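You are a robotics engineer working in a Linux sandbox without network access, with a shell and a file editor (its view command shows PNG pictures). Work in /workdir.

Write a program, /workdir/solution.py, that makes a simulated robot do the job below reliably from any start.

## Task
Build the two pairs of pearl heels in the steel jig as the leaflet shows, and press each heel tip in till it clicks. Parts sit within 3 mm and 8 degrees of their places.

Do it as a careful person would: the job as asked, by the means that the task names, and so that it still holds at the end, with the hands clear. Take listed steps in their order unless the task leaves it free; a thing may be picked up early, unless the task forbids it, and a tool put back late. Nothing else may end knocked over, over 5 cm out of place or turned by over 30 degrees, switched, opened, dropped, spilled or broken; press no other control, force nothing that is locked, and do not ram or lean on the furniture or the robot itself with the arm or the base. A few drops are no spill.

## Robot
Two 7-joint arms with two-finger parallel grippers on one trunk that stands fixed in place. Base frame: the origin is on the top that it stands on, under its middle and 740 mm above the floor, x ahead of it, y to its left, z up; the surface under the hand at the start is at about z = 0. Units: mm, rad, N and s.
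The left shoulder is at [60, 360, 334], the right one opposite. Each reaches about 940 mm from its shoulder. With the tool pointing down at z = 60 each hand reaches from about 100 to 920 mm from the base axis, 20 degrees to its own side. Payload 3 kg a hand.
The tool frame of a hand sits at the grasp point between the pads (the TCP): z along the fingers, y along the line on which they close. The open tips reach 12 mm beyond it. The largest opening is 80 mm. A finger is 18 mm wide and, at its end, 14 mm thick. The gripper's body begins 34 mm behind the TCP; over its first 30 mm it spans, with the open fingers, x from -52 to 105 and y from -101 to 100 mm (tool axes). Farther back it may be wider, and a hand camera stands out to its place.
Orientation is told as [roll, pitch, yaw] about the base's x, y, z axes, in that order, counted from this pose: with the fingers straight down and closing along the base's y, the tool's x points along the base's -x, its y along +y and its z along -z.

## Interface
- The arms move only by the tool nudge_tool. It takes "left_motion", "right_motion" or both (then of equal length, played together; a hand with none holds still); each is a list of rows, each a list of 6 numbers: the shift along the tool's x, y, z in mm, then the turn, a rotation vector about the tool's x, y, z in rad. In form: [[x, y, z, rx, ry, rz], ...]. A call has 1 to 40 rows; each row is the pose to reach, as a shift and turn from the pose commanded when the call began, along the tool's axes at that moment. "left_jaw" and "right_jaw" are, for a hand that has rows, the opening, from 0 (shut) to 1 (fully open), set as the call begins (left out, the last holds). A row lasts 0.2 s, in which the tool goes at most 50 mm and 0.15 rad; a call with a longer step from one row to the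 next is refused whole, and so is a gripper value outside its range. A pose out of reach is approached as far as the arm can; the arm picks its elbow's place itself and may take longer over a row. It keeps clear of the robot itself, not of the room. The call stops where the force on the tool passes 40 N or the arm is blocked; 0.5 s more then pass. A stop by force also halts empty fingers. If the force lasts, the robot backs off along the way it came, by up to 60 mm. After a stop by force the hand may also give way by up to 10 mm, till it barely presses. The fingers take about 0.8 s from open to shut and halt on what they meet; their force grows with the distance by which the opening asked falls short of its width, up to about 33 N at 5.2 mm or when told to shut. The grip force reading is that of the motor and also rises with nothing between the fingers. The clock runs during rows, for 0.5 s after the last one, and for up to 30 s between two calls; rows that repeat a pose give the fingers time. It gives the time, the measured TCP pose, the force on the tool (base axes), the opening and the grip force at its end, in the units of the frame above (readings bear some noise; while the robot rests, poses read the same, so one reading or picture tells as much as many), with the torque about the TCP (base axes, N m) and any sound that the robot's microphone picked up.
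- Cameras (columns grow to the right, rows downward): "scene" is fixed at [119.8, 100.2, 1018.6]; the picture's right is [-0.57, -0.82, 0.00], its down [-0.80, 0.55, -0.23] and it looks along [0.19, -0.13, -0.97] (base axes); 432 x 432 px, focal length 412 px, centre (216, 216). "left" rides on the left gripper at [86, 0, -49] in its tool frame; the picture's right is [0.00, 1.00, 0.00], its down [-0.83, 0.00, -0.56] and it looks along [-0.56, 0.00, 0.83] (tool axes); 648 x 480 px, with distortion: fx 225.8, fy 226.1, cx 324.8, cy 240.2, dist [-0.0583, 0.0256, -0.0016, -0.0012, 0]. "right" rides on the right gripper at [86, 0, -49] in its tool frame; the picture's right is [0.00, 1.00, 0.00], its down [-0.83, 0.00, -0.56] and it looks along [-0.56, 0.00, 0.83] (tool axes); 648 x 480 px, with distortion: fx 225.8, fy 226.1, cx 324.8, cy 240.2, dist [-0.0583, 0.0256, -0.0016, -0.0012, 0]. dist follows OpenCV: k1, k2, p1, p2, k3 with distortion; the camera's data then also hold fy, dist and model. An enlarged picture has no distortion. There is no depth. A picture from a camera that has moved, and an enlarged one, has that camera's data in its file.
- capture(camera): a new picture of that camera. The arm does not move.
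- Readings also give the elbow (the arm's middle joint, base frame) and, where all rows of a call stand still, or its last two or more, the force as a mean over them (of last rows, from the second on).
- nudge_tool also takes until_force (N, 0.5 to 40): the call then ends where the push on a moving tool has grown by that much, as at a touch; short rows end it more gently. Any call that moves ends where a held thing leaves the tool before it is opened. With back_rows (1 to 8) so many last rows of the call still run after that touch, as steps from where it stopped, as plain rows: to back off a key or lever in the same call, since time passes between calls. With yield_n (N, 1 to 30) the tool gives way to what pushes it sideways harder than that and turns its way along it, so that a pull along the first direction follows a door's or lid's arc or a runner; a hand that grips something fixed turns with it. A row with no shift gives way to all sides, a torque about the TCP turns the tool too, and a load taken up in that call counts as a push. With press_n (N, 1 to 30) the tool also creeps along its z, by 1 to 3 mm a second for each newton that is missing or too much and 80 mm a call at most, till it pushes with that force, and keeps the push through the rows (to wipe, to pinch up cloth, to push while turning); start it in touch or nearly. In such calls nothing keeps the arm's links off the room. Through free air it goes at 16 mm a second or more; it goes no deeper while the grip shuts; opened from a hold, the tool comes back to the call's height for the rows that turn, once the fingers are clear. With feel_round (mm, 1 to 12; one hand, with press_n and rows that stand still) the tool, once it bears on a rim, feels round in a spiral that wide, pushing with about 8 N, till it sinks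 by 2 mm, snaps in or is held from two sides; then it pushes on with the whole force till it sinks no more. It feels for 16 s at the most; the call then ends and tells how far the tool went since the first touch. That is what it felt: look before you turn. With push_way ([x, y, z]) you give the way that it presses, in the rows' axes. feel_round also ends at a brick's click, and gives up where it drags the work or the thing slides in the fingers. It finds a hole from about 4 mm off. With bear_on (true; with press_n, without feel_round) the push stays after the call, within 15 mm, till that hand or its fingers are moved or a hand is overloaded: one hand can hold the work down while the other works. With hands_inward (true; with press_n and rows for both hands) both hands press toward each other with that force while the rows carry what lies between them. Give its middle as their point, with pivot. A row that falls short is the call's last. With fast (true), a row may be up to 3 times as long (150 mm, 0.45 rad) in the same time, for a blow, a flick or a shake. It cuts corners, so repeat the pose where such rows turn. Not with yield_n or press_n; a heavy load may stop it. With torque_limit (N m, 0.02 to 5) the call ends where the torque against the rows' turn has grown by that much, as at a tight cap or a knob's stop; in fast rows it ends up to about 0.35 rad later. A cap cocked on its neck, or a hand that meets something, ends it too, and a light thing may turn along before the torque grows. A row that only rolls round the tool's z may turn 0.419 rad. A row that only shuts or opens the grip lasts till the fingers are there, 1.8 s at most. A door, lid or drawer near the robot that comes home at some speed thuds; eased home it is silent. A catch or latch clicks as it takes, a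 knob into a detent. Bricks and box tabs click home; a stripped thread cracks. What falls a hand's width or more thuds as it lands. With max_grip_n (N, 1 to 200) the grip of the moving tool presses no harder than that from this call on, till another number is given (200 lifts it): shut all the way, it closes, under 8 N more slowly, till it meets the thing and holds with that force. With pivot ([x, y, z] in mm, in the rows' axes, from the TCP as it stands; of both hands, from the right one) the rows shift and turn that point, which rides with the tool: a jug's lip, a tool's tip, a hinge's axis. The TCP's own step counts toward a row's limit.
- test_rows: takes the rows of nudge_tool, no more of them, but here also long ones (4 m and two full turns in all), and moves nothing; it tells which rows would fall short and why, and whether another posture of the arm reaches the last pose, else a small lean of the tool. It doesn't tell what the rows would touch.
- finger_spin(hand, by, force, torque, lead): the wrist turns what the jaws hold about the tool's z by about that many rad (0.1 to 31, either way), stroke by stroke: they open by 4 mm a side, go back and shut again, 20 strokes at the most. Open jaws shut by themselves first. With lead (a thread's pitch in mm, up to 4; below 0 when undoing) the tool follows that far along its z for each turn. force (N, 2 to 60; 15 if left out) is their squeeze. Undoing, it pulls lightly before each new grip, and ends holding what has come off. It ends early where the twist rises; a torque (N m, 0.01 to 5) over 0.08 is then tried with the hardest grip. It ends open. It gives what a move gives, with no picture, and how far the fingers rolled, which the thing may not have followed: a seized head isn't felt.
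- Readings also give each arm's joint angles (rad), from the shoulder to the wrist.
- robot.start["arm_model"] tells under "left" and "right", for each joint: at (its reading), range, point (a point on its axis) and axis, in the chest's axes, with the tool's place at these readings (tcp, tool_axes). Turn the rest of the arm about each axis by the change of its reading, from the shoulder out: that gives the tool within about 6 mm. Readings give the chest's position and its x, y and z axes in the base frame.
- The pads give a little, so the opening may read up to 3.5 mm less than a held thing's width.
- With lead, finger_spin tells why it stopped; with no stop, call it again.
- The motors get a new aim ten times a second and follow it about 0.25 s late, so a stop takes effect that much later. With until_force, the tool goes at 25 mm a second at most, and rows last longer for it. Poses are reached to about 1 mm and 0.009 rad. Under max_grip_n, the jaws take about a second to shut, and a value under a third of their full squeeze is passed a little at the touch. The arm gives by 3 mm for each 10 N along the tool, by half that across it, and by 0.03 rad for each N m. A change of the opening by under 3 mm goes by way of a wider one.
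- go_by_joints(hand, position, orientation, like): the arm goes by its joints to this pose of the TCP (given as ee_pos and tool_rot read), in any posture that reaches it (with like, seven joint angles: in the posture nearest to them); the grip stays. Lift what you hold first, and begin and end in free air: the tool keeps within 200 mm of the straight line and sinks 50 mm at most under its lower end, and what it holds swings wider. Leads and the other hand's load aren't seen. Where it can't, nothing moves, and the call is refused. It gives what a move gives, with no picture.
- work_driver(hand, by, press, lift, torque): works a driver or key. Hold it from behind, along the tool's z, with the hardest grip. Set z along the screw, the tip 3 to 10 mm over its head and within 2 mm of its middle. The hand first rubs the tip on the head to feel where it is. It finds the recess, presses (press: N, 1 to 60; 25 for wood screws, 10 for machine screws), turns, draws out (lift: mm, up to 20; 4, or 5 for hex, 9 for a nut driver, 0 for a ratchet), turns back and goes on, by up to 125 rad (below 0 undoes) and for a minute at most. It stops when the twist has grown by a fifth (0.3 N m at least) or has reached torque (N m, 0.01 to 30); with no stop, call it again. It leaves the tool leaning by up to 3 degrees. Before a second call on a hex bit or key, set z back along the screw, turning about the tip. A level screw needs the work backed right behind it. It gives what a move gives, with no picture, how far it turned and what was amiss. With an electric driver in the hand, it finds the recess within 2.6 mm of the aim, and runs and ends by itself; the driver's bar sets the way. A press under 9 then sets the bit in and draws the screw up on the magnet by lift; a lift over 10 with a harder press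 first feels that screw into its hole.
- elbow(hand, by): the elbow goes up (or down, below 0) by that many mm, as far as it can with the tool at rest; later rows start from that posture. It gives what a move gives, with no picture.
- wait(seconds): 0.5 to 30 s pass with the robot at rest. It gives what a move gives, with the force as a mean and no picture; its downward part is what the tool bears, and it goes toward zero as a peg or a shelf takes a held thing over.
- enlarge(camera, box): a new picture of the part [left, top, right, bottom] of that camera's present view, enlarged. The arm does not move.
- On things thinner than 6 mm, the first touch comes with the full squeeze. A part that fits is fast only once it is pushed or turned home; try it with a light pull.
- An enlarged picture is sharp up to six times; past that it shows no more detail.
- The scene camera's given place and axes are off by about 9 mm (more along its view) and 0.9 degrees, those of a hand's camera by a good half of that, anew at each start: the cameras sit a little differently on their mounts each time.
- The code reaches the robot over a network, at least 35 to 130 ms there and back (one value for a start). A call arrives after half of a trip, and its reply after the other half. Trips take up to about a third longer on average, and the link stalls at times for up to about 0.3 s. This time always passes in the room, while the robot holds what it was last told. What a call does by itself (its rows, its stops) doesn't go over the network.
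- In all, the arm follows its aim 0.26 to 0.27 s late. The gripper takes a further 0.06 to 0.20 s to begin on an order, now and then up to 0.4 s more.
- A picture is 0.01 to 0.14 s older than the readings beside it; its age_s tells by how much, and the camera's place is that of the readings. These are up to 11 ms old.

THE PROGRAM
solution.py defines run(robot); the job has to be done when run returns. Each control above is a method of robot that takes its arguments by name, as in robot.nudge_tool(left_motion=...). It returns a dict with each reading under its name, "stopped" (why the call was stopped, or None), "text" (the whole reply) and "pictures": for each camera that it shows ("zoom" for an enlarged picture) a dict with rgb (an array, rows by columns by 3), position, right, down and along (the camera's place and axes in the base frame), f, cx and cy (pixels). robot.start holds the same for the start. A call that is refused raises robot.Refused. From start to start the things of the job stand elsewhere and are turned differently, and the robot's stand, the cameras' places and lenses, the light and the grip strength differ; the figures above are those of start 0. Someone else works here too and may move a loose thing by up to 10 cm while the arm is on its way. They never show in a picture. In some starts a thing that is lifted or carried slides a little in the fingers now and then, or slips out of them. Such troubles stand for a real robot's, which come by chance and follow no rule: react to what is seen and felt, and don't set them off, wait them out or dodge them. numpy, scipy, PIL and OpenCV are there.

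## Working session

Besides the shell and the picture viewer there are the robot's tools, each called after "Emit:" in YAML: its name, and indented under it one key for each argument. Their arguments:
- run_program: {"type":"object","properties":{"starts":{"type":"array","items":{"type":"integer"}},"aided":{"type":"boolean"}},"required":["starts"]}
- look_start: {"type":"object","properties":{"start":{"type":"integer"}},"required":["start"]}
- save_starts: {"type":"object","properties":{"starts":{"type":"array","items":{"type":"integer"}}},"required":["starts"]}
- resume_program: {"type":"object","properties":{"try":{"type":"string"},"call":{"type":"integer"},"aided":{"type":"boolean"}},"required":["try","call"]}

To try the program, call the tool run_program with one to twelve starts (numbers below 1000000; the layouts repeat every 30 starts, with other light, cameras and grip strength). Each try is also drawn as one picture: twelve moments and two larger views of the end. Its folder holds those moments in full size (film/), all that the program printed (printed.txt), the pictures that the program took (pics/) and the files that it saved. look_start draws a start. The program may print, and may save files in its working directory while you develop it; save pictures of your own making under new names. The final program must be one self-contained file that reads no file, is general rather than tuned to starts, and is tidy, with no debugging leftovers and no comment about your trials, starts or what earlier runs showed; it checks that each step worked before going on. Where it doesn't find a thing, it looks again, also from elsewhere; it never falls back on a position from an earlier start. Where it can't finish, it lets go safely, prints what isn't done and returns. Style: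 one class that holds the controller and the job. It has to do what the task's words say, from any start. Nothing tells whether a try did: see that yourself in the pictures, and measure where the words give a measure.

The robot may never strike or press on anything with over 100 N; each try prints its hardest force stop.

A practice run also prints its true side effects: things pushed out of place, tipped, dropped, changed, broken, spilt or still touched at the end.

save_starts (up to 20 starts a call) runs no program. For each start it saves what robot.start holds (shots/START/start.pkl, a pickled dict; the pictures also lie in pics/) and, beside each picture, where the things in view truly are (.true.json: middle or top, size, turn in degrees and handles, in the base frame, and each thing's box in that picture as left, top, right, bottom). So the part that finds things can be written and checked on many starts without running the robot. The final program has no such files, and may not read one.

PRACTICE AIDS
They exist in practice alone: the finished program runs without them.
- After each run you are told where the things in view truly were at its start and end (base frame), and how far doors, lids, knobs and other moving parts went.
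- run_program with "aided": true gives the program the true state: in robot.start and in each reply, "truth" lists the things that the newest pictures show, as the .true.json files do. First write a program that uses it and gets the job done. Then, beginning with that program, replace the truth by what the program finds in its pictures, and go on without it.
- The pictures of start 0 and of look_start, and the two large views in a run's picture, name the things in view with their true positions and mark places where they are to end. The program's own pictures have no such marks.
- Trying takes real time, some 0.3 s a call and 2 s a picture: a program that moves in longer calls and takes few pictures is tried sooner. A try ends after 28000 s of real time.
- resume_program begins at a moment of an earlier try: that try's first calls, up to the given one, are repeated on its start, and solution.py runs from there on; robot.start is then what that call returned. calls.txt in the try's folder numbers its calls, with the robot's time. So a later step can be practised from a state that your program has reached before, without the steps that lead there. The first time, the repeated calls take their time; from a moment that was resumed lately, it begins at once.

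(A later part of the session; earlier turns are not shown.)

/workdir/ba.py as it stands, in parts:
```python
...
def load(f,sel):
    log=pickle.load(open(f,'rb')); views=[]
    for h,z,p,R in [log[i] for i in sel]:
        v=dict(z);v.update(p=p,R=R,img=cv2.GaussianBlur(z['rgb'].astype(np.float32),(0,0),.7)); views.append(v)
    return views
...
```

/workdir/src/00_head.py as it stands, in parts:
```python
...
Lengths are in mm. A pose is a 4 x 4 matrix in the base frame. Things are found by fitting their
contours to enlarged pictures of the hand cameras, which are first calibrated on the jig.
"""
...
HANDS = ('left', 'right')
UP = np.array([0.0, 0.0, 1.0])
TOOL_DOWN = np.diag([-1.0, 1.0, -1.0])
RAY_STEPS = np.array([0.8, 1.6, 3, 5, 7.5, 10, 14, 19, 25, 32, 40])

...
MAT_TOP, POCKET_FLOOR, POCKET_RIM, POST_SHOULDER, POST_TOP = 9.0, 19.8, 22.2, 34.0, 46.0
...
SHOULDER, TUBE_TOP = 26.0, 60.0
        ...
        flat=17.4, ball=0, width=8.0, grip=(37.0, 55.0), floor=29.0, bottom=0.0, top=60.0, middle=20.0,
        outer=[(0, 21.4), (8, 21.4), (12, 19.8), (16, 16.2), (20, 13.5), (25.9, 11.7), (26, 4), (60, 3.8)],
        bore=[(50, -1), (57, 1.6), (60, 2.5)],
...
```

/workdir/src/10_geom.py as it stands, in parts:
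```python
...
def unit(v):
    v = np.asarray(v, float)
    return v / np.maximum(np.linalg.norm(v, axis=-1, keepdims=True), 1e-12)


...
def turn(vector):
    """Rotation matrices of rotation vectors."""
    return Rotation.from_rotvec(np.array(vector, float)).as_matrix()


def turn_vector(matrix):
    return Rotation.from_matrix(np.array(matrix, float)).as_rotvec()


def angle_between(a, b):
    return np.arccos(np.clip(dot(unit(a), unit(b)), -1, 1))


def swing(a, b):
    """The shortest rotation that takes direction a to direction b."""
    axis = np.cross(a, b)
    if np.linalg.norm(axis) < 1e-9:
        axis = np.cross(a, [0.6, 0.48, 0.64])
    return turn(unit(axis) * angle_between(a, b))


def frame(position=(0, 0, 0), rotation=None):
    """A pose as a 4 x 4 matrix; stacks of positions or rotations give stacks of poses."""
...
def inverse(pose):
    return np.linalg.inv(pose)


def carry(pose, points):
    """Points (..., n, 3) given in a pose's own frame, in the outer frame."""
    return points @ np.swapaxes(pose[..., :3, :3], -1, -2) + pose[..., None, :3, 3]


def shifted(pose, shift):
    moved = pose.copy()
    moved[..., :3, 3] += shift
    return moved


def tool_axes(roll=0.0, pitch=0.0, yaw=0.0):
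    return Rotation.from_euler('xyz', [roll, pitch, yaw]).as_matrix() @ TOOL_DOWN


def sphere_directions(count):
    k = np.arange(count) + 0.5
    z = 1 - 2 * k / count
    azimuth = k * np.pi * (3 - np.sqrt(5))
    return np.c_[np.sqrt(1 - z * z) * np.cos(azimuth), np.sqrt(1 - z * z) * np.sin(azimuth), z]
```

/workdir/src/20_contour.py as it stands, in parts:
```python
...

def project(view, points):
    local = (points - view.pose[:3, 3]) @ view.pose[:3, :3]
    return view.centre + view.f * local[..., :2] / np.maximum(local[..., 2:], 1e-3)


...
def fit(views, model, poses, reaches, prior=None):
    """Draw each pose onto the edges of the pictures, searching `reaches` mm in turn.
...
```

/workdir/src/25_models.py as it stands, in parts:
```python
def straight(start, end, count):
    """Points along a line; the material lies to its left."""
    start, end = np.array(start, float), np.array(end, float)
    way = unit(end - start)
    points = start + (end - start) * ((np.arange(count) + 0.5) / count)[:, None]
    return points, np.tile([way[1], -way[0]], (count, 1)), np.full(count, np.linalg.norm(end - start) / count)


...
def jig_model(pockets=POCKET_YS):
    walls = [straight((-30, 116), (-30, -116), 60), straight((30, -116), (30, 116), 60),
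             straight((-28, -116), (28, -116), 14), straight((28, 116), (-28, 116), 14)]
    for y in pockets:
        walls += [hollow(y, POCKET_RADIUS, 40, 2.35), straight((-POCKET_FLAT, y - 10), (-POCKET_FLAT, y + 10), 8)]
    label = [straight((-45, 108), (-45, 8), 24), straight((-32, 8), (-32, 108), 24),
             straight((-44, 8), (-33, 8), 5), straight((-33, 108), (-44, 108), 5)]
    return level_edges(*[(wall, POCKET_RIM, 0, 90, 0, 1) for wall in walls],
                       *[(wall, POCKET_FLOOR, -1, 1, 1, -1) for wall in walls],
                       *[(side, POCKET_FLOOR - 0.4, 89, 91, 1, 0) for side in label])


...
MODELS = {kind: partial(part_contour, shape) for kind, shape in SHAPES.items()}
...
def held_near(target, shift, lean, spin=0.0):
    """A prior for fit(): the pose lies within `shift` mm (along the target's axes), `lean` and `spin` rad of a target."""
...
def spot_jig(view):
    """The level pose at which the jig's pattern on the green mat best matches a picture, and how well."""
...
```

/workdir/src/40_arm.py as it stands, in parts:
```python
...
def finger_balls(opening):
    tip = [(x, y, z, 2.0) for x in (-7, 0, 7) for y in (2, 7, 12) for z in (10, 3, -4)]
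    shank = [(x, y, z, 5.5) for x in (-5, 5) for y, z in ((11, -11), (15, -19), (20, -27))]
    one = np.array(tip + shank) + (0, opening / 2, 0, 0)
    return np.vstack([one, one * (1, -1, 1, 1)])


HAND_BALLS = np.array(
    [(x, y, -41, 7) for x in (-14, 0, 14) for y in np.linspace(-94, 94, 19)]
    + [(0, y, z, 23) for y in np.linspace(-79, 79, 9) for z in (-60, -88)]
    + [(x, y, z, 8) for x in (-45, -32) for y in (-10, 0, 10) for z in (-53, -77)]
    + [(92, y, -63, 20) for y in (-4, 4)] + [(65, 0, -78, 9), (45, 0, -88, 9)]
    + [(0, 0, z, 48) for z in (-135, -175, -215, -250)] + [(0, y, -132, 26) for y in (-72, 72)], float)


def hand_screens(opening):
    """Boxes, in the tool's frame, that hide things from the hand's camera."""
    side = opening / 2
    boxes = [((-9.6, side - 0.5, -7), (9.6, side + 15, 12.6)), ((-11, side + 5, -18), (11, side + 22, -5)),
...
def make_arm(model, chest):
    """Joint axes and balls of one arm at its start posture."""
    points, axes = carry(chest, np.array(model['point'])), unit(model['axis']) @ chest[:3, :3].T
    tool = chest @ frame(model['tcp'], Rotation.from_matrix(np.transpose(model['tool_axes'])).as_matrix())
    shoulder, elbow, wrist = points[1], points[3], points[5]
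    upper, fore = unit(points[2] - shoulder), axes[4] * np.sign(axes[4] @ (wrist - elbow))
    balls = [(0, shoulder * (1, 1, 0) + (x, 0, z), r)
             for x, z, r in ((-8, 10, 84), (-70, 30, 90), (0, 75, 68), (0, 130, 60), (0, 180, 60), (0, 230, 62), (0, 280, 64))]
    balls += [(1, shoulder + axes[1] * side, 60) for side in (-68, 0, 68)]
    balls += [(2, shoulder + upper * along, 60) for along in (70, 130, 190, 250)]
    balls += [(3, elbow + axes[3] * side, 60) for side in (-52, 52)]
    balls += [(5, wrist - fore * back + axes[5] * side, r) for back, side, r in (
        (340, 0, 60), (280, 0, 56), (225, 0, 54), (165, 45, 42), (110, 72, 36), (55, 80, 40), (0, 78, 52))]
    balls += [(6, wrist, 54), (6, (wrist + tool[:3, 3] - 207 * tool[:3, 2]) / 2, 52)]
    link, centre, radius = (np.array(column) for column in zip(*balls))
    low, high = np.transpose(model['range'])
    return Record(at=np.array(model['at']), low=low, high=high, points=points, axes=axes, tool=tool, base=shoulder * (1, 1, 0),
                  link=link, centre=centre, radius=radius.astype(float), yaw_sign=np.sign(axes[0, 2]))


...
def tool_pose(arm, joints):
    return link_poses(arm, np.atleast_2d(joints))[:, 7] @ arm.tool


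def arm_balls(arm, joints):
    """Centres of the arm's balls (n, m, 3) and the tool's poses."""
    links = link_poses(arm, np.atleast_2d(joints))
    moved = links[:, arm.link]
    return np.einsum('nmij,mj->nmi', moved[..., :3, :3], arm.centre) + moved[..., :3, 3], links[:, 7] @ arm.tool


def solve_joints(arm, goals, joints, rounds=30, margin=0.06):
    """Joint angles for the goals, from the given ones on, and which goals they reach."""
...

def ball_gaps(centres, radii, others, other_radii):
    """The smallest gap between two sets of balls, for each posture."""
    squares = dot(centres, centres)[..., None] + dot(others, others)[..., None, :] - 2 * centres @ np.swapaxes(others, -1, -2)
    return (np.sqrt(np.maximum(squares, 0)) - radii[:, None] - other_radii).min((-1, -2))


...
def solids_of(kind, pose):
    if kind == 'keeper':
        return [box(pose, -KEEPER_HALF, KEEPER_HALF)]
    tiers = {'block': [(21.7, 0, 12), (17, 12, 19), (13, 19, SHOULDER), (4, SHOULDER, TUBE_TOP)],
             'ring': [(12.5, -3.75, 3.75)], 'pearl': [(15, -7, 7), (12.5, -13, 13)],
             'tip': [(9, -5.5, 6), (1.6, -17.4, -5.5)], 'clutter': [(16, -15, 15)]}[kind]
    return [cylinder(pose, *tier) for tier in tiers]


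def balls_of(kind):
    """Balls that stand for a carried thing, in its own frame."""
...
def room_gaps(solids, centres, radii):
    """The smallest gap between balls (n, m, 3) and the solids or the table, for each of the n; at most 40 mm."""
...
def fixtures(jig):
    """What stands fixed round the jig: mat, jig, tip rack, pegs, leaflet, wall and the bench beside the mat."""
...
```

View /workdir/v/a.png

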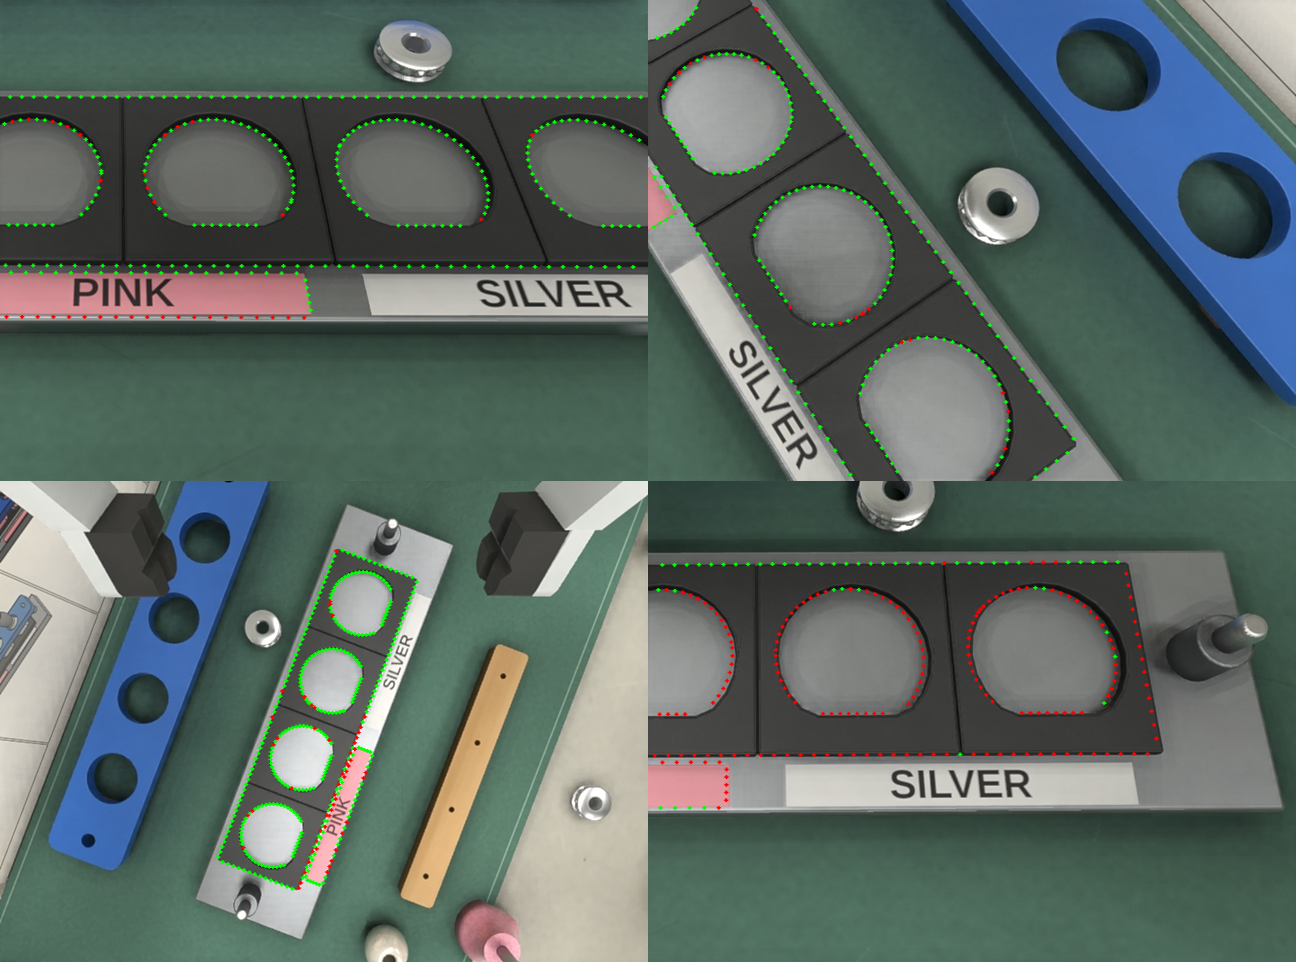

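```bash
cd /workdir && python - <<'E'
import re
s=open('src/00_head.py').read()
s=s.replace("outer=[(0, 21.4), (8, 21.4), (12, 19.8), (16, 16.2), (20, 13.5), (25.9, 11.7), (26, 4), (60, 3.8)],",
"outer=[(0, 21.4), (8, 21.1), (12, 18), (16, 15.2), (20, 13.3), (25.9, 11.7), (26, 4), (60, 3.8)],")
open('src/00_head.py','w').write(s)
s=open('src/40_arm.py').read()
s=s.replace("[(21.7, 0, 12), (17, 12, 19), (13, 19, SHOULDER)","[(21.7, 0, 10), (18.5, 10, 16), (14.5, 16, 21), (12.5, 21, SHOULDER)")
open('src/40_arm.py','w').write(s)
s=open('src/25_models.py').read()
s=s.replace("straight((-45, 108), (-45, 8), 24)","straight((-44.2, 108), (-44.2, 8), 24)")
open('src/25_models.py','w').write(s)
E
cat > w/a.py <<'E'
from dev import *
import time
np.set_printoptions(precision=3,suppress=True,linewidth=150)
s=pickle.load(open('shots/0/start.pkl','rb'))
chest=frame(s['chest position'],np.transpose(s['chest axes']))
for h in HANDS:
    arm=make_arm(s['arm_model'][h],chest)
    print(tool_pose(arm,arm.at)[0], s[h+'_ee_pos'])
    print(np.c_[arm.link,arm.centre,arm.radius])
for q in ([0,-.9,0,2.0,0,1.2,-.785],[0,-.9,0,2.0,0,1.2,0],[0,0,0,2.2,0,.94,0],[0,0,0,2.2,0,.94,1],[0,-.7,0,2.2,0,1.64,0]):
    T=tool_pose(arm,q)[0]; print(q,T[:3,3],Rotation.from_matrix(T[:3,:3]@TOOL_DOWN).as_euler('xyz'))
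print(len(HAND_BALLS))
E
./py w/a.py; cat runs/006_start0/printed.txt | head -12 | cut -c1-700
```

```text
[[ -1.    0.    0.  561.6]
 [  0.    1.    0.  272. ]
 [  0.    0.   -1.  279.2]
 [  0.    0.    0.    1. ]] [561.5, 272.1, 279.1]
[[  0.     52.1   360.     10.     84.   ]
 [  0.     -9.9   360.     30.     90.   ]
 [  0.     60.1   360.     75.     68.   ]
 [  0.     60.1   360.    130.     60.   ]
 [  0.     60.1   360.    180.     60.   ]
 [  0.     60.1   360.    230.     62.   ]
 [  0.     60.1   360.    280.     64.   ]
 [  1.     54.266 292.251 334.     60.   ]
 [  1.     60.1   360.    334.     60.   ]
 [  1.     65.934 427.749 334.     60.   ]
 [  2.     56.467 360.31  403.905  60.   ]
 [  2.     53.354 360.576 463.824  60.   ]
 [  2.     50.24  360.842 523.742  60.   ]
 [  2.     47.127 361.107 583.661  60.   ]
 [  3.    115.851 295.976 653.666  60.   ]
 [  3.    133.749 398.424 654.134  60.   ]
 [  5.    208.577 332.46  692.718  60.   ]
 [  5.    255.558 324.42  656.274  56.   ]
 [  5.    298.623 317.05  622.866  54.   ]
 [  5.    353.195 353.365 586.427  42.   ]
 [  5.    400.815 372.608 553.022  36.   ]
 [  5.    445.23  373.124 519.615  40.   ]
 [  5.    487.958 363.782 486.208  52.   ]
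 [  6.    474.8   286.9   486.2    54.   ]
 [  6.    518.2   279.44  486.2    52.   ]]
[[  -1.    -0.     0.   563.8]
 [  -0.     1.     0.  -221.2]
 [   0.     0.    -1.   282.4]
 [   0.     0.     0.     1. ]] [563.7, -221.2, 282.3]
[[   0.      52.1   -360.      10.      84.   ]
 [   0.      -9.9   -360.      30.      90.   ]
 [   0.      60.1   -360.      75.      68.   ]
 [   0.      60.1   -360.     130.      60.   ]
 [   0.      60.1   -360.     180.      60.   ]
 [   0.      60.1   -360.     230.      62.   ]
 [   0.      60.1   -360.     280.      64.   ]
 [   1.      72.958 -426.773  334.      60.   ]
 [   1.      60.1   -360.     334.      60.   ]
 [   1.      47.242 -293.227  334.      60.   ]
 [   2.      58.838 -360.244  403.988   60.   ]
 [   2.      57.755 -360.452  463.978   60.   ]
 [   2.      56.673 -360.661  523.968   60.   ]
 [   2.      55.591 -360.87   583.958   60.   ]
 [   3.     147.706 -389.334  651.573   60.   ]
 [   3.     120.094 -289.066  651.427   60.   ]
 [   5.     215.308 -316.681  691.624   60.   ]
 [   5.     261.824 -303.926  655.938   56.   ]
 [   5.     304.464 -292.233  623.225   54.   ]
 [   5.     339.078 -236.08   587.538   42.   ]
 [   5.     374.576 -198.349  554.826   36.   ]
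 [   5.     415.1   -178.942  522.113   40.   ]
 [   5.     458.269 -169.178  489.4     52.   ]
 [   6.     478.9   -244.4    489.4     54.   ]
 [   6.     521.35  -232.8    489.4     52.   ]]
[0, -0.9, 0, 2.0, 0, 1.2, -0.785] [ 381.639 -360.066  770.431] [-0.669 -0.556  0.983]
[0, -0.9, 0, 2.0, 0, 1.2, 0] [ 381.639 -360.066  770.431] [ 0.    -0.841 -0.   ]
[0, 0, 0, 2.2, 0, 0.94, 0] [ 589.906 -360.064  283.84 ] [ 0.    -0.001 -0.   ]
[0, 0, 0, 2.2, 0, 0.94, 1] [ 589.906 -360.064  283.84 ] [ 0.001 -0.001 -1.   ]
[0, -0.7, 0, 2.2, 0, 1.64, 0] [ 385.13  -360.056  531.404] [ 0.    -0.001 -0.   ]
97
[184, -323, 30] 0 {'stopped': None, 'text': 'right hand would fall short: row 1, 2 (row 1: joint 2, 4 at its end (1 is at the shoulder); short by 124.0 mm and 0.0 rad; no clear posture reaches the last pose from here)', 'right hand would fall short': 'row 1, 2 (row 1: joint 2, 4 at its end (1 is at the shoulder); short by 124.0 mm and 0.0 rad; no clear posture reaches the last pose from here)'}
[250, -360, 30] 0 {'stopped': None, 'text': "right hand would fall short: row 1, 2 (row 1: the arm would meet the robot's body; short by 94.0 mm and 0.0 rad; no clear posture reaches the last pose from here; it does with the tool turned by [0.0, 0.262, 0.0] rad about the base axes)", 'right hand would fall short': "row 1, 2 (row 1: the arm would meet the robot's body; short by 94.0 mm and 0.0 rad; no clear posture reaches the last pose from here; it does with the tool turned by [0.0, 0.262, 0.0] rad about the base axes)"}
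[250, -360, 30] 0.3 {'stopped': None, 'text': "right hand would fall short: row 1, 2 (row 1: the arm would meet the robot's body; short by 20.0 mm and 0.017 rad; another posture of the arm reaches the last pose)", 'right hand would fall short': "row 1, 2 (row 1: the arm would meet the robot's body; short by 20.0 mm and 0.017 rad; another posture of the arm reaches the last pose)"}
[168, -490, 50] 0 {'stopped': None, 'text': "right hand would fall short: row 1, 2 (row 1: the arm would meet the robot's body; short by 233.0 mm and 0.0 rad; no clear posture reaches the last pose from here; it does with the tool turned by [-0.192, 0.192, 0.0] rad about the base axes)", 'right hand would fall short': "row 1, 2 (row 1: the arm would meet the robot's body; short by 233.0 mm and 0.0 rad; no clear posture reaches the last pose from here; it does with the tool turned by [-0.192, 0.192, 0.0] rad about the base axes)"}
[190, 285, 50] 0 {'stopped': None, 'text': 'right hand would fall short: row 2 (row 2: the arm would meet the other arm; short by 148.0 mm and 0.0 rad; no clear posture reaches the last pose from here; it does with the tool turned by [0.367, 0.367, 0.0] rad about the base axes)', 'right hand would fall short': 'row 2 (row 2: the arm would meet the other arm; short by 148.0 mm and 0.0 rad; no clear posture reaches the last pose from here; it does with the tool turned by [0.367, 0.367, 0.0] rad about the base axes)'}
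[233, 319, 25] 0 {'stopped': None, 'text': 'right hand would fall short: row 1, 2 (row 1: the arm would meet the other arm; short by 11.0 mm and 0.0 rad; no clear posture reaches the last pose from here; it does with the tool turned by [0.0, 0.524, 0.0] rad about the base axes)', 'right hand would fall short': 'row 1, 2 (row 1: the arm would meet the other arm; short by 11.0 mm and 0.0 rad; no clear posture reaches the last pose from here; it does with the tool turned by [0.0, 0.524, 0.0] rad about the base axes)'}
[100, 38, 20] 0 {'stopped': None, 'text': "right hand would fall short: row 2 (row 2: the arm would meet the robot's body; short by 23.0 mm and 0.0 rad; no clear posture reaches the last pose from here; it does with the tool turned by [-0.262, 0.0, 0.0] rad about the base axes)", 'right hand would fall short': "row 2 (row 2: the arm would meet the robot's body; short by 23.0 mm and 0.0 rad; no clear posture reaches the last pose from here; it does with the tool turned by [-0.262, 0.0, 0.0] rad about the base axes)"}
1 [400.7, -100.4, 249.0] [0.0, 0.0, 0.0] 5.7
1 [400.7, -100.4, 249.0] [0.0, 0.0, 0.0] 6.6
1 [400.7, -100.4, 249.0] [0.0, 0.0, 0.0] 7.4
2 [400.7, -100.4, 249.0] [0.0, 0.0, 0.0] 8.5
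2 [400.7, -100.4, 249.0] [0.0, 0.0, 0.0] 9.5
```

```bash
cd /workdir && python - <<'E'
s=open('src/40_arm.py').read()
a=s.index('def ball_gaps')
s=s[:a]+'''def joint_seeds(arm, tools, swivel):
    """Rough joint angles for tool poses, with the elbow swung aside by `swivel`."""
    wrist = tools[:, :3, 3] - WRIST * tools[:, :3, 2] - arm.base
    reach = np.hypot(wrist[:, 0], wrist[:, 1])
    seeds = np.zeros((len(tools), 7))
    seeds[:, 1] = np.interp(reach, (150, 400, 750), (-0.2, 0.2, 1.1)) - np.clip(wrist[:, 2] - 330, 0, 400) / 450
    seeds[:, 3] = np.interp(np.linalg.norm(wrist - (0, 0, 334), axis=1), (200, 450, 720), (2.95, 2.25, 0.8))
    seeds[:, 0], seeds[:, 2] = np.arctan2(wrist[:, 1], wrist[:, 0]) - swivel, swivel
    seeds[:, 5] = np.pi - seeds[:, 1] - seeds[:, 3]
    axes = tool_pose(arm, seeds)[:, :3, :3]
    spin = np.arctan2(dot(tools[:, :3, 0], axes[..., 1]), dot(tools[:, :3, 0], axes[..., 0]))
    middle = (arm.low[6] + arm.high[6]) / 2
    seeds[:, 6] = (spin - middle + np.pi) % (2 * np.pi) - np.pi + middle
    return np.clip(seeds, arm.low + 0.1, arm.high - 0.1)


def strain(arm, joints):
    """A cost for postures near the joints' ends, stretched out or twisted."""
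    slack = np.minimum(joints - arm.low, arm.high - joints)
    return (12 * (np.maximum(0.4 - slack, 0) ** 2).sum(1) + 4 * np.maximum(1.1 - joints[:, 3], 0) ** 2
            + 0.15 * abs(joints[:, 2]) + 0.1 * abs(joints[:, 4]))


def robot_balls(arm, joints):
    """Arm and hand as few balls: centres (n, m, 3), radii and the link of each."""
    centres, tools = arm_balls(arm, joints)
    return (np.concatenate([centres, carry(tools, HAND_HULL[:, :3])], 1), np.r_[arm.radius, HAND_HULL[:, 3]],
            np.r_[arm.link, np.full(len(HAND_HULL), 7)])


'''+s[a:]
s=s.replace("tool[:3, 3] - 207 * tool[:3, 2]","tool[:3, 3] - WRIST * tool[:3, 2]")
s=s.replace('''for y in (-72, 72)], float)
''','''for y in (-72, 72)], float)
HAND_HULL = np.vstack([HAND_BALLS[HAND_BALLS[:, 3] >= 20], [(0, y, z, 16) for y in (-45, 0, 45) for z in (-2, -25)],
                       [(0, y, -48, 18) for y in (-86, 86)], [(-36, 0, -65, 20)]])
TRUNK_BALLS = np.array([(-30, 0, z, 42) for z in range(60, 1100, 40)]
                       + [(x, y, 0, 45) for x in (-30, 10) for y in (-20, 20)], float)
''')
open('src/40_arm.py','w').write(s)
s=open('src/00_head.py').read()
s=s.replace("RAY_STEPS =","WRIST, WIDE_OPEN = 207.0, 80.0\nPARKED = np.array([0.0, -1.1, 0.0, 2.3, 0.0, 1.95, 0.0])\nRAY_STEPS =")
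open('src/00_head.py','w').write(s)
E
cat > src/50_core.py <<'E'


class Setback(Exception):
    """A step did not work as planned."""


class HeelBuilder:
    """Controls both arms and does the job."""

    def __init__(self, robot):
        self.robot, self.reading = robot, robot.start
        chest = frame(self.reading['chest position'], np.transpose(self.reading['chest axes']))
        self.arms = {hand: make_arm(self.reading['arm_model'][hand], chest) for hand in HANDS}
        self.aim = {hand: self.tool(hand) for hand in HANDS}
        self.lens = {hand: self.reading['pictures'][hand] for hand in HANDS}
        self.mount = {hand: inverse(self.tool(hand)) @ camera_pose(self.lens[hand]) for hand in HANDS}
        self.calibrated = set()
        self.jig = None
        self.things = []
        self.held = None

    # ------------------------------------------------------------ readings and moves

    def tool(self, hand):
        return frame(self.reading[f'{hand}_ee_pos'], tool_axes(*self.reading[f'{hand}_tool_rot']))

    def joints(self, hand):
        return np.array(self.reading[f'{hand}_joint angles'], float)

    def opening(self, hand):
        return float(self.reading[f'{hand}_width'])

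    def rows(self, hand, poses):
        steps = inverse(self.aim[hand]) @ poses
        return np.c_[steps[:, :3, 3], turn_vector(steps[:, :3, :3])].tolist()

    def nudge(self, hand, poses, opening=None, **options):
        """Run the tool through the poses. Returns why it stopped early, or None."""
        if opening is not None:
            options[f'{hand}_jaw'] = float(np.clip(opening / WIDE_OPEN, 0, 1))
        for first in range(0, len(poses), 40):
            chunk = np.array(poses[first:first + 40])
            self.reading = self.robot.nudge_tool(**{f'{hand}_motion': self.rows(hand, chunk)}, **options)
            if self.reading['stopped']:
                self.aim[hand] = self.tool(hand)
                return self.reading['stopped']
            self.aim[hand] = chunk[-1]
        return None

    def glide(self, hand, goal, stride=25.0, opening=None, **options):
        """Move the tool in a straight line, `stride` mm a row."""
        return self.nudge(hand, line_of_poses(self.aim[hand], goal, stride), opening, **options)

    def set_fingers(self, hand, opening, **options):
        self.nudge(hand, [self.aim[hand]], opening, **options)

    def reaches(self, hand, poses):
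        """Whether the arm could follow straight lines through these poses."""
        return f'{hand} hand would fall short' not in self.robot.test_rows(**{f'{hand}_motion': self.rows(hand, np.array(poses))})

    # ------------------------------------------------------------ postures and routes

    def solids(self, without=None):
        things = [thing for thing in self.things if thing is not without and thing is not self.held]
        return fixtures(self.jig) + [solid for thing in things for solid in solids_of(thing.kind, thing.pose)]

    def robot_gaps(self, hand, joints, other_joints=None):
        """For each posture, the smallest gap of the arm to itself, the trunk and the other arm."""
        other = HANDS[hand == 'left']
        centres, radii, links = robot_balls(self.arms[hand], joints)
        others, other_radii, _ = robot_balls(self.arms[other], self.joints(other) if other_joints is None else other_joints)
        fixed, fixed_radii = np.vstack([others[0], TRUNK_BALLS[:, :3]]), np.r_[other_radii + 5, TRUNK_BALLS[:, 3]]
        return np.minimum(ball_gaps(centres[:, links >= 2], radii[links >= 2], fixed, fixed_radii),
                          ball_gaps(centres[:, links >= 6], radii[links >= 6], centres[:, links <= 2], radii[links <= 2]))

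    def hand_gaps(self, tools, opening, grip=None):
        """For each tool pose, the smallest gap of the hand and what it holds to the room."""
        balls = np.vstack([HAND_BALLS, finger_balls(opening)])
        if self.held:
            load = balls_of(self.held.kind)
            balls = np.vstack([balls, np.c_[carry(self.held.grip, load[:, :3]), load[:, 3]]])
        return room_gaps(self.solids(), carry(tools, balls[:, :3]), balls[:, 3])

    def arm_gaps(self, hand, joints):
        arm = self.arms[hand]
        return room_gaps(self.solids(), arm_balls(arm, joints)[0][:, arm.link >= 3], arm.radius[arm.link >= 3])

    def postures(self, hand, tools, other_joints=None):
        """The best joint angles for each tool pose, and their cost; it is infinite where none is clear."""
        arm, count = self.arms[hand], len(tools)
        best, costs = np.zeros((count, 7)), np.full(count, np.inf)
        for swivel in (0.0, 0.8, -0.8):
            open_ = np.flatnonzero((costs > 0.4) & (np.linalg.norm(tools[:, :3, 3] - WRIST * tools[:, :3, 2] - arm.points[1], axis=1) < 800))
            if not len(open_):
                break
            joints, solved = solve_joints(arm, tools[open_], joint_seeds(arm, tools[open_], swivel))
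            gaps = np.minimum(self.robot_gaps(hand, joints, other_joints), self.arm_gaps(hand, joints) - 10)
            cost = np.where(solved & (gaps > 3), strain(arm, joints) + 2 * np.maximum(1 - gaps / 45, 0) ** 2, np.inf)
            better = cost < costs[open_]
            best[open_[better]], costs[open_[better]] = joints[better], cost[better]
        return best, costs

    def route(self, hand, goal):
        """Postures that lead to the goal's by clear, straight moves of the joints; None where there is no way."""
        arm, start, opening = self.arms[hand], self.joints(hand), self.opening(hand)

        def gaps(joints):
            room = np.minimum(self.hand_gaps(tool_pose(arm, joints), opening), self.arm_gaps(hand, joints))
            return np.c_[room, self.robot_gaps(hand, joints)]

        wanted = np.minimum(gaps(np.array([start, goal])).min(0) - 3, (25, 20))
        nodes = np.array([start, goal])
        if (gaps(joint_line(arm, start, goal)) < wanted).any():
            vias = via_postures(arm, start, goal)
            nodes = np.vstack([nodes, vias[(gaps(vias) > wanted + 5).all(1)]])
        spans = np.linalg.norm((nodes[:, None] - nodes) * JOINT_WEIGHTS, axis=2) + 0.3
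        queue, came_from, checks = [(0.0, 0.0, 0, 0)], {}, 0
        while queue and checks < 400:
            _, cost, node, parent = heapq.heappop(queue)
            if node in came_from:
                continue
            checks += 1
            if node and len(nodes) > 2 and (gaps(joint_line(arm, nodes[parent], nodes[node])) < wanted).any():
                continue
            came_from[node] = parent
            if node == 1:
                path = [1]
                while path[0]:
                    path.insert(0, came_from[path[0]])
                return [joints for a, b in zip(path, path[1:]) for joints in short_legs(arm, nodes[a], nodes[b])]
            for other in set(range(len(nodes))) - set(came_from):
                total = cost + spans[node, other]
                heapq.heappush(queue, (total + 1.5 * spans[other, 1], total, other, node))
        return None

    def travel(self, hand, joints, goal=None):
        """Go through free air to a posture; `goal` is the exact tool pose wanted there. Tells whether it got there."""
        legs = self.route(hand, joints)
        if legs is None:
            return False
        poses = tool_pose(self.arms[hand], np.array(legs))
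        if goal is not None:
            poses[-1] = goal
        for leg, pose in zip(legs, poses):
            angles = Rotation.from_matrix(pose[:3, :3] @ TOOL_DOWN).as_euler('xyz')
            try:
                self.reading = self.robot.go_by_joints(hand=hand, position=pose[:3, 3].tolist(),
                                                       orientation=angles.tolist(), like=leg.tolist())
            except self.robot.Refused:
                return False
            if self.reading['stopped']:
                self.aim[hand] = self.tool(hand)
                return False
            self.aim[hand] = pose
        return True

    def travel_to_best(self, hand, tools, costs):
        """Go to the cheapest of these tool poses that can be reached. Returns its index, or None."""
        joints, effort = self.postures(hand, tools)
        costs = costs + effort + 0.15 * np.linalg.norm((joints - self.joints(hand)) * JOINT_WEIGHTS, axis=1)
        costs[self.hand_gaps(tools, self.opening(hand)) < 15] = np.inf
        for k in np.argsort(costs)[:5]:
            if np.isfinite(costs[k]) and self.travel(hand, joints[k], tools[k]):
                return k
        return None

    def use(self, hand):
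        """Park the other arm, high and leaning back."""
        other = HANDS[hand == 'left']
        if abs(self.joints(other) - PARKED).max() > 0.3 and not self.travel(other, PARKED):
            raise Setback(f'the {other} arm cannot be parked')

    # ------------------------------------------------------------ sight

    def look(self, hand, point, radius):
        """An enlarged picture of the hand's camera that shows `radius` mm round a point."""
        lens, tool = self.lens[hand], self.tool(hand)
        rows, columns = lens['rgb'].shape[:2]
        local = carry(inverse(tool @ self.mount[hand]), np.array([point], float))[0]
        slope = local[:2] / max(local[2], 10)
        square = min(slope @ slope, 2.0)
        middle = (lens['cx'], lens['cy']) + lens['f'] * slope * (1 + lens['dist'][0] * square + lens['dist'][1] * square ** 2)
        half = np.array([columns, rows]) * np.clip(lens['f'] * radius * np.sqrt(1 + square) / max(local[2], 10) / rows, 1 / 12, 0.45)
        middle = np.clip(middle, half, (columns, rows) - half)
        picture = self.robot.enlarge(camera=hand, box=np.r_[middle - half, middle + half].astype(int).tolist())['pictures']['zoom']
        return make_view(picture, tool @ self.mount[hand], tool, self.opening(hand))

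    def stand_over(self, hand, point, distance, side=UP, yaw=None, spread=0.35):
        """Bring the hand's camera to that distance from a point, on the given side of it or near that side."""
        sides = sphere_directions(400)
        sides = np.vstack([unit(side), sides[angle_between(sides, side) < spread]])
        yaws = np.arange(12) * np.pi / 6 if yaw is None else yaw + np.array([0, -0.3, 0.3])
        tools = np.array([viewing_pose(self.mount[hand], point, one * distance, angle) for one in sides for angle in yaws])
        costs = np.repeat(3 * angle_between(sides, side), len(yaws)) + 0.8 * angle_between(tools[:, :3, 2], -UP) ** 2
        return self.travel_to_best(hand, tools, costs) is not None

    def calibrate(self, hand):
        """Find how the hand's camera sits on the tool, and the jig's exact pose."""
        centre = self.jig[:3, 3] + UP * POCKET_RIM
        heading = np.arctan2(*(centre - self.arms[hand].base)[1::-1])
        views, seen_at = [], []
        for yaw, side in ((0.0, (-0.6, 0, 1)), (1.5, (0, 0.25, 1)), (0.0, (0.1, 0, 1)), (-1.3, (-0.2, 0.6, 1)), (-2.3, (-0.3, -0.2, 1))):
            if self.stand_over(hand, centre, 215, turn(UP * heading) @ side, heading + yaw, 0.3):
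                view = self.look(hand, centre, 125)
                pose = locate_jig(view)
                if pose is not None:
                    views.append(view)
                    seen_at.append(pose)
        if len(views) < 3:
            raise Setback('the jig is not seen from enough sides')
        mount, jig, quality = calibrate(views, *rough_calibration(views, seen_at, self.mount[hand]), (2.5, 1.5, 0.8, 0.5, 0.4))
        if quality < 0.6:
            raise Setback(f'the {hand} camera does not agree with the jig')
        self.mount[hand], self.jig = mount, jig
        self.calibrated.add(hand)
        return views
E
cat >> src/40_arm.py <<'E'


def line_of_poses(start, goal, stride):
    """Poses along a straight move, the start left out."""
    shift, spin = goal[:3, 3] - start[:3, 3], turn_vector(goal[:3, :3] @ start[:3, :3].T)
    count = int(np.ceil(max(np.linalg.norm(shift) / stride, np.linalg.norm(spin) / 0.1, 1)))
    shares = np.arange(1, count + 1)[:, None] / count
    return frame(start[:3, 3] + shares * shift, turn(shares * spin) @ start[:3, :3])


def joint_line(arm, start, goal):
    """Postures along a straight move of the joints, some 20 mm apart at the hand."""
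    places = tool_pose(arm, np.linspace(start, goal, 7))[:, :3, 3]
    length = np.linalg.norm(np.diff(places, axis=0), axis=1).sum() + 110 * abs(goal - start)[4:].sum()
    return np.linspace(start, goal, int(length / 20) + 3)


def short_legs(arm, start, goal):
    """A straight move of the joints, cut up so that the tool keeps near a straight line in each leg."""
    places = tool_pose(arm, np.linspace(start, goal, 9))[:, :3, 3]
    bow = np.linalg.norm(places - np.linspace(places[0], places[-1], 9), axis=1).max()
    if bow < 130 and places[:, 2].min() > min(places[0, 2], places[-1, 2]) - 30:
        return [goal]
    return short_legs(arm, start, (start + goal) / 2) + short_legs(arm, (start + goal) / 2, goal)


def via_postures(arm, start, goal):
    """Raised, drawn back and opened variants of the postures between two."""
    vias = []
    for between in np.linspace(start, goal, 5):
        for back, unfold in ((0.15, 0), (0.35, 0), (0.7, 0), (0.5, -0.4), (0, 0.3), (0.2, 0.3), (0.3, 0.8), (0.9, 0.3)):
            raised = between - np.array([0, back, 0, unfold, 0, -back - unfold, 0])
            level = np.array([raised[0] + raised[2], raised[1], 0, raised[3], 0, np.pi - raised[1] - raised[3], raised[6]])
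            vias += [raised, level]
    return np.clip(vias, arm.low + 0.15, arm.high - 0.15)


def viewing_pose(mount, point, offset, yaw):
    """The tool pose that puts the camera at `offset` from a point and shows that point clear of the fingers."""
    level = tool_axes(yaw=yaw)
    sight = mount[:3, :3] @ unit((0, -0.2, 1))
    axes = swing(level @ sight, -unit(offset)) @ level
    return frame(point + offset - axes @ mount[:3, 3], axes)
E
cat >> src/25_models.py <<'E'


def locate_jig(view):
    """Where the jig seems to be in one picture of a hand's camera, or None."""
    rough = spot_jig(view)[1]
    starts = [rough @ frame((0, y, z)) for y in (-3, 0, 3) for z in (-8, 0, 8)]
    level = held_near(rough, 50, 0.01)
    poses, _, share = fit([view], MODELS['jig'], starts, (6, 4, 3, 2, 1.2, 0.8), level)
    return poses[share.argmax()] if share.max() > 0.45 else None


def rough_calibration(views, seen_at, mount):
    """The shift of the camera's mount and the jig's pose that best explain where it seemed to be."""
    rows = np.vstack([np.c_[-view.tool[:3, :3], np.eye(3)] for view in views] + [np.diag([0.02] * 3 + [0, 0, 1])])
    wanted = np.concatenate([pose[:3, 3] for pose in seen_at] + [np.zeros(6)])
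    solution = np.linalg.lstsq(rows, wanted, rcond=None)[0]
    yaw = np.mean([np.arctan2(pose[1, 0], pose[0, 0]) for pose in seen_at])
    return shifted(mount, solution[:3]), frame(solution[3:], turn(UP * yaw))
E
python - <<'E'
s=open('/workdir/src/20_contour.py').read()
s=s.replace('''def project(view, points):''','''def camera_pose(picture):
    axes = np.c_[picture['right'], picture['down'], picture['along']]
    return frame(picture['position'], Rotation.from_matrix(axes).as_matrix())


def make_view(picture, pose, tool=None, opening=WIDE_OPEN):
    return Record(rgb=np.asarray(picture['rgb']), f=picture['f'], centre=np.array([picture['cx'], picture['cy']]) - 0.5,
                  pose=pose, tool=tool, screens=hand_screens(opening), blurs={})


def project(view, points):''')
open('/workdir/src/20_contour.py','w').write(s)
s=open('/workdir/src/00_head.py').read()
s=s.replace("RAY_STEPS =","JOINT_WEIGHTS = np.array([1.0, 1.0, 0.8, 0.8, 0.5, 0.5, 0.35])\nRAY_STEPS =")
open('/workdir/src/00_head.py','w').write(s)
E
cat > mk.sh <<'E'
#!/bin/bash
# usage: mk.sh [extra dev files...]
cd /workdir; cat src/*.py "$@" > solution.py; python -c "import ast;ast.parse(open('solution.py').read())"; wc -l solution.py
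E
chmod +x mk.sh
cat > w/e1.py <<'E'


import pickle, time
np.set_printoptions(precision=3, suppress=True, linewidth=200)
class Spy:
    def __init__(s, robot):
        s.r, s.start, s.Refused, s.n, s.truth = robot, robot.start, robot.Refused, 0, None
    def __getattr__(s, name):
        def call(**kw):
            s.n += 1; t = time.time()
            try: r = getattr(s.r, name)(**kw)
            except s.r.Refused as e:
                print(s.n, name, 'REFUSED', e, kw); raise
            s.truth = r.get('truth')
            if name == 'go_by_joints':
                h = kw['hand']
                print(s.n, name, h, 't', r['t'], 'real %.1f' % (time.time() - t), 'goal', np.array(kw['position']), 'err', np.array(r[h + '_ee_pos']) - kw['position'], np.array(r[h + '_tool_rot']) - kw['orientation'], 'dq', np.array(r[h + '_joint angles']) - kw['like'], r['stopped'])
                if s.n < 5: print(r['text'])
            return r
        return call
def run(robot):
    spy = Spy(robot); b = HeelBuilder(spy); log = []
    pic = robot.start['pictures']['scene']
    score, b.jig = spot_jig(make_view(pic, camera_pose(pic)))
    print('jig', score, b.jig[:3, 3])
    for h in HANDS:
        b.glide(h, shifted(b.aim[h], UP * max(380 - b.aim[h][2, 3], 0)), 40)
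    first = 'left' if b.jig[1, 3] > 0 else 'right'
    for h in (HANDS[first == 'left'], first):
        b.use(h); m0 = b.mount[h]
        try:
            t = time.time(); vs = b.calibrate(h)
            print('cal', h, len(vs), b.mount[h][:3, 3] - m0[:3, 3], turn_vector(m0[:3, :3].T @ b.mount[h][:3, :3]), b.jig[:3, 3], turn_vector(b.jig[:3, :3]), time.time() - t)
            log += [('cal', h, v, None) for v in vs]
        except Setback as e: print('SETBACK', e)
    h = first
    for y in (-337, -112, 112, 337):
        ok = b.stand_over(h, carry(b.jig, np.array([[-70., y, 10]]))[0], 390)
        print('station', y, ok, b.tool(h)[:3, 3], b.joints(h))
        for x in (-190, 55):
            v = b.look(h, carry(b.jig, np.array([[x, y, 10.]]))[0], 170); log.append(('survey', h, v, spy.truth))
    for _, _, v, _ in log: v.blurs = {}
    pickle.dump(dict(log=log, jig=b.jig, mount=b.mount), open('log.pkl', 'wb'))
E
./mk.sh w/e1.py
cat > w/a.py <<'E'
from dev import *
import time
np.set_printoptions(precision=3,suppress=True,linewidth=150)
class Fake:
    Refused=KeyError
    def __init__(s,i): s.start=pickle.load(open(f'shots/{i}/start.pkl','rb')); s.r=dict(s.start)
    def go_by_joints(s,hand,position,orientation,like):
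        s.r=dict(s.r); s.r[hand+'_ee_pos']=position; s.r[hand+'_tool_rot']=orientation; s.r[hand+'_joint angles']=like; print('  go',hand,np.array(position),np.array(orientation),np.array(like)); return s.r
for i in (0,11):
    f=Fake(i); b=HeelBuilder(f); pic=f.start['pictures']['scene']; b.jig=spot_jig(make_view(pic,camera_pose(pic)))[1]
    for h in HANDS:
        t=time.time(); b.use(h)
        centre=b.jig[:3,3]+UP*22; heading=np.arctan2(*(centre-b.arms[h].base)[1::-1])
        for yaw, side in ((0.0, (-0.6, 0, 1)), (1.5, (0, 0.25, 1)), (0.0, (0.1, 0, 1)), (-1.3, (-0.2, 0.6, 1)), (-2.3, (-0.3, -0.2, 1))):
            print(b.stand_over(h, centre, 215, turn(UP * heading) @ side, heading + yaw, 0.3),time.time()-t)
        for y in (-337,-112,112,337):
            print('st',b.stand_over(h, carry(b.jig, np.array([[-70., y, 10]]))[0], 390),time.time()-t)
E
./py w/a.py
```

```text
989 solution.py
  go right [ 230.144 -360.052  559.127] [ 0.     0.009 -0.   ] [ 0.   -1.1   0.    2.3   0.    1.95  0.  ]
  go left [338.495  32.208 167.748] [-0.139 -0.123 -0.657] [ 2.231 -0.728 -1.546  2.634 -1.064  0.686  0.882]
True 0.4270308017730713
  go left [422.694 100.047 260.97 ] [-0.085 -0.004  0.137] [ 1.201 -0.282 -0.598  2.545 -0.14   0.775  0.851]
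  go left [398.832  72.828 139.316] [0.071 0.638 0.942] [0.171 0.163 0.351 2.456 0.783 0.865 0.821]
True 0.574204683303833
  go left [396.027 -37.561 151.093] [ 0.033  0.496 -0.585] [ 0.083  0.617  0.841  1.903 -0.322  1.325  0.505]
True 0.9845190048217773
  go left [362.308  17.667 167.611] [-0.12  -0.151 -1.949] [-0.01   0.051  0.814  2.501  0.243  0.668 -1.35 ]
True 1.2383801937103271
  go left [237.72   21.236 129.894] [ 0.122  0.731 -3.12 ] [-0.133 -0.214  1.36   2.79  -1.513  0.437 -0.482]
True 1.6349844932556152
  go left [ 319.516 -300.419  320.427] [-0.001  0.401  0.523] [1.057 0.508 0.056 1.419 0.398 1.217 1.489]
st True 2.331367254257202
  go left [ 320.242 -135.324  320.427] [-0.001  0.401 -0.524] [ 1.113  0.263 -0.105  1.715  0.211  1.525  0.435]
st True 3.1012871265411377
  go left [238.676  65.758 320.427] [-0.001  0.401 -2.095] [ 1.424 -0.479 -0.214  2.549 -0.403  1.36  -0.703]
st True 3.8746609687805176
  go left [320.242 313.676 320.427] [-0.001  0.401 -0.524] [ 0.15  -0.641  0.095  2.659 -0.061  1.504 -0.293]
st True 4.649205207824707
  go left [230.182 359.949 559.156] [ 0.     0.008 -0.   ] [ 0.   -1.1   0.    2.3   0.    1.95  0.  ]
  go right [ 405.972 -188.727  392.721] [-0.001 -0.066  0.46 ] [ 0.461 -0.583 -0.     2.492 -0.001  1.166  0.001]
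  go right [326.84   -9.03  170.531] [-0.001 -0.14   0.921] [ 0.921 -0.066 -0.     2.684 -0.003  0.383  0.003]
True 0.178877592086792
  go right [282.388  77.195 141.376] [-0.115  0.625  2.047] [ 1.508  0.337 -0.25   2.168 -0.498  1.079 -0.492]
True 0.31337618827819824
  go right [366.561  73.412 152.583] [0.033 0.495 1.242] [ 1.022  0.461 -0.04   1.869 -0.076  1.301 -0.213]
True 0.38597989082336426
  go right [320.035  25.915 169.284] [-0.12  -0.151 -0.122] [ 1.118  0.053 -0.099  2.47  -0.289  0.686  1.38 ]
True 0.5513772964477539
  go right [365.735 -89.561 133.852] [ 0.244  0.676 -0.913] [0.306 0.021 0.259 2.684 1.327 0.697 0.39 ]
True 0.7950496673583984
  go right [ 328.367 -331.18   321.996] [-0.001  0.4   -0.   ] [ 0.088 -0.606 -0.004  2.63   0.03   1.517  0.078]
st True 1.582087516784668
  go right [ 328.367 -106.18   321.996] [-0.001  0.4   -0.   ] [ 0.649 -0.335 -0.01   2.422  0.234  1.388  0.558]
st True 2.275869131088257
  go right [320.189  87.66  321.996] [-0.001  0.4   -0.524] [ 0.889 -0.047  0.032  2.164  0.446  1.12   1.228]
st True 2.9759230613708496
  go right [320.189 312.66  321.996] [-0.001  0.4   -0.524] [ 0.541  0.693  0.805  1.358 -0.089  1.198  1.754]
st True 3.289144515991211
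  go right [ 304.319 -598.572  435.763] [0.001 0.004 0.   ] [-0.781 -0.693  0.006  2.442  0.002  1.397 -0.776]
  go right [ 230.243 -359.824  559.107] [-0.     0.008  0.   ] [ 0.   -1.1   0.    2.3   0.    1.95  0.  ]
  go left [ 346.963 -368.531  169.17 ] [ 0.001 -0.142 -1.195] [ 0.627  1.118  0.97   1.181 -0.948  1.129  0.381]
True 0.4287831783294678
  go left [ 427.331 -334.567  140.284] [-0.008  0.633  0.599] [0.639 1.126 0.584 1.016 0.126 1.103 1.466]
True 0.6498916149139404
False 0.668987512588501
  go left [ 390.805 -335.392   91.305] [-0.372  0.098 -0.947] [ 1.028  1.081  0.032  1.002  0.388  1.148 -0.061]
  go left [ 369.308 -369.475  168.651] [ 0.025 -0.165 -2.486] [ 1.418  1.036 -0.521  0.988  0.649  1.194 -1.587]
True 0.9699795246124268
  go left [ 453.098 -241.301   86.388] [-0.121  0.293 -2.654] [ 1.046  0.904  0.014  1.317 -0.35   1.065 -1.389]
  go left [ 433.135 -257.337  134.761] [0.005 0.664 3.122] [ 0.675  0.772  0.548  1.646 -1.349  0.937 -1.19 ]
  go left [ 288.909 -304.569  127.574] [0.317 0.709 2.705] [ 0.427  0.884  0.904  1.865 -2.015  0.652 -1.058]
True 1.5891003608703613
st False 1.6700007915496826
  go left [ 407.505 -322.279  146.717] [ 0.314 -0.128 -1.375] [ 0.782  0.879  0.504  1.37  -0.853  0.92   0.249]
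  go left [ 306.654 -420.779  316.142] [-0.201  0.38   0.409] [1.138 0.873 0.103 0.875 0.309 1.188 1.557]
st True 2.141345739364624
  go left [ 343.57  -274.152  320.887] [0.001 0.398 0.   ] [ 1.139  0.634 -0.133  1.175  0.416  1.558  0.971]
st True 2.8000080585479736
  go left [335.513 -78.916 320.887] [ 0.001  0.398 -0.523] [ 1.041  0.144 -0.097  1.874  0.172  1.493  0.373]
st True 3.673330307006836
  go left [229.863 360.228 559.031] [-0.     0.008  0.   ] [ 0.   -1.1   0.    2.3   0.    1.95  0.  ]
  go right [ 378.028 -387.011  169.685] [-0.004  0.143 -0.091] [-0.084 -0.32  -0.001  2.87  -0.005  0.735  0.01 ]
True 0.48494529724121094
  go right [ 384.252 -300.618  141.097] [-0.113  0.623  1.037] [ 0.561 -0.022 -0.174  2.658 -0.543  1.031 -0.276]
True 0.8845493793487549
  go right [ 426.333 -373.67   152.404] [0.035 0.494 0.232] [ 0.048  0.054 -0.052  2.482 -0.083  1.096 -0.171]
True 0.9994292259216309
  go right [ 394.875 -376.139  165.601] [-0.279  0.018 -1.209] [ 0.014 -0.191 -0.03   2.737 -0.119  0.866  1.281]
True 1.437563180923462
  go right [ 303.587 -485.028  122.207] [-0.068  0.817 -2.138] [-0.933 -0.098  0.081  2.893  0.956  0.993  0.446]
True 1.8540465831756592
  go right [ 231.764 -753.689  321.818] [ 0.001  0.399 -2.618] [-1.296 -0.285 -0.012  2.412  0.42   1.156  1.113]
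st True 2.552562952041626
  go right [ 284.459 -558.582  321.818] [ 0.001  0.399 -1.571] [-0.852 -0.581 -0.03   2.629  0.24   1.41   0.62 ]
st True 3.3908605575561523
  go right [ 336.695 -303.893  321.818] [ 0.001  0.399 -0.523] [ 0.081 -0.622 -0.027  2.653  0.203  1.45   0.526]
st True 4.246808052062988
  go right [336.695 -78.893 321.818] [ 0.001  0.399 -0.523] [ 0.659 -0.364 -0.023  2.477  0.381  1.219  0.995]
st True 5.030792474746704
```

```bash
cd /workdir && python -c "
import pickle
s=pickle.load(open('shots/0/start.pkl','rb'))
print(s['arm_model']['left'])"
```

```text
{'at': [0.08587, -0.05219, 0.08709, 2.27556, 0.00559, 0.91804, 0.16947], 'range': [[-2.86234, 2.86234], [-1.72788, 1.72788], [-2.86234, 2.86234], [0.10472, 3.03687], [-2.86234, 2.86234], [-0.57596, 3.12414], [-3.64774, 2.07694]], 'point': [[60.0, 360.0, 0.0], [60.0, 360.0, 0.0], [43.6, 361.4, 315.6], [124.7, 347.2, 319.9], [474.7, 286.9, 152.2], [474.7, 286.9, 152.2], [561.5, 272.0, 45.2]], 'axis': [[0.0, 0.0, -1.0], [0.0858, 0.9963, 0.0], [0.0519, -0.0045, -0.9986], [0.1721, 0.9851, 0.0045], [-0.783, 0.134, 0.6074], [0.1687, 0.9857, 0.0001], [0.0, -0.0001, 1.0]], 'slides': [False, False, False, False, False, False, False], 'tcp': [561.5, 272.0, -54.8], 'tool_axes': [[-1.0, 0.0, 0.0], [0.0, 1.0, 0.0001], [0.0, 0.0001, -1.0]]}
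```

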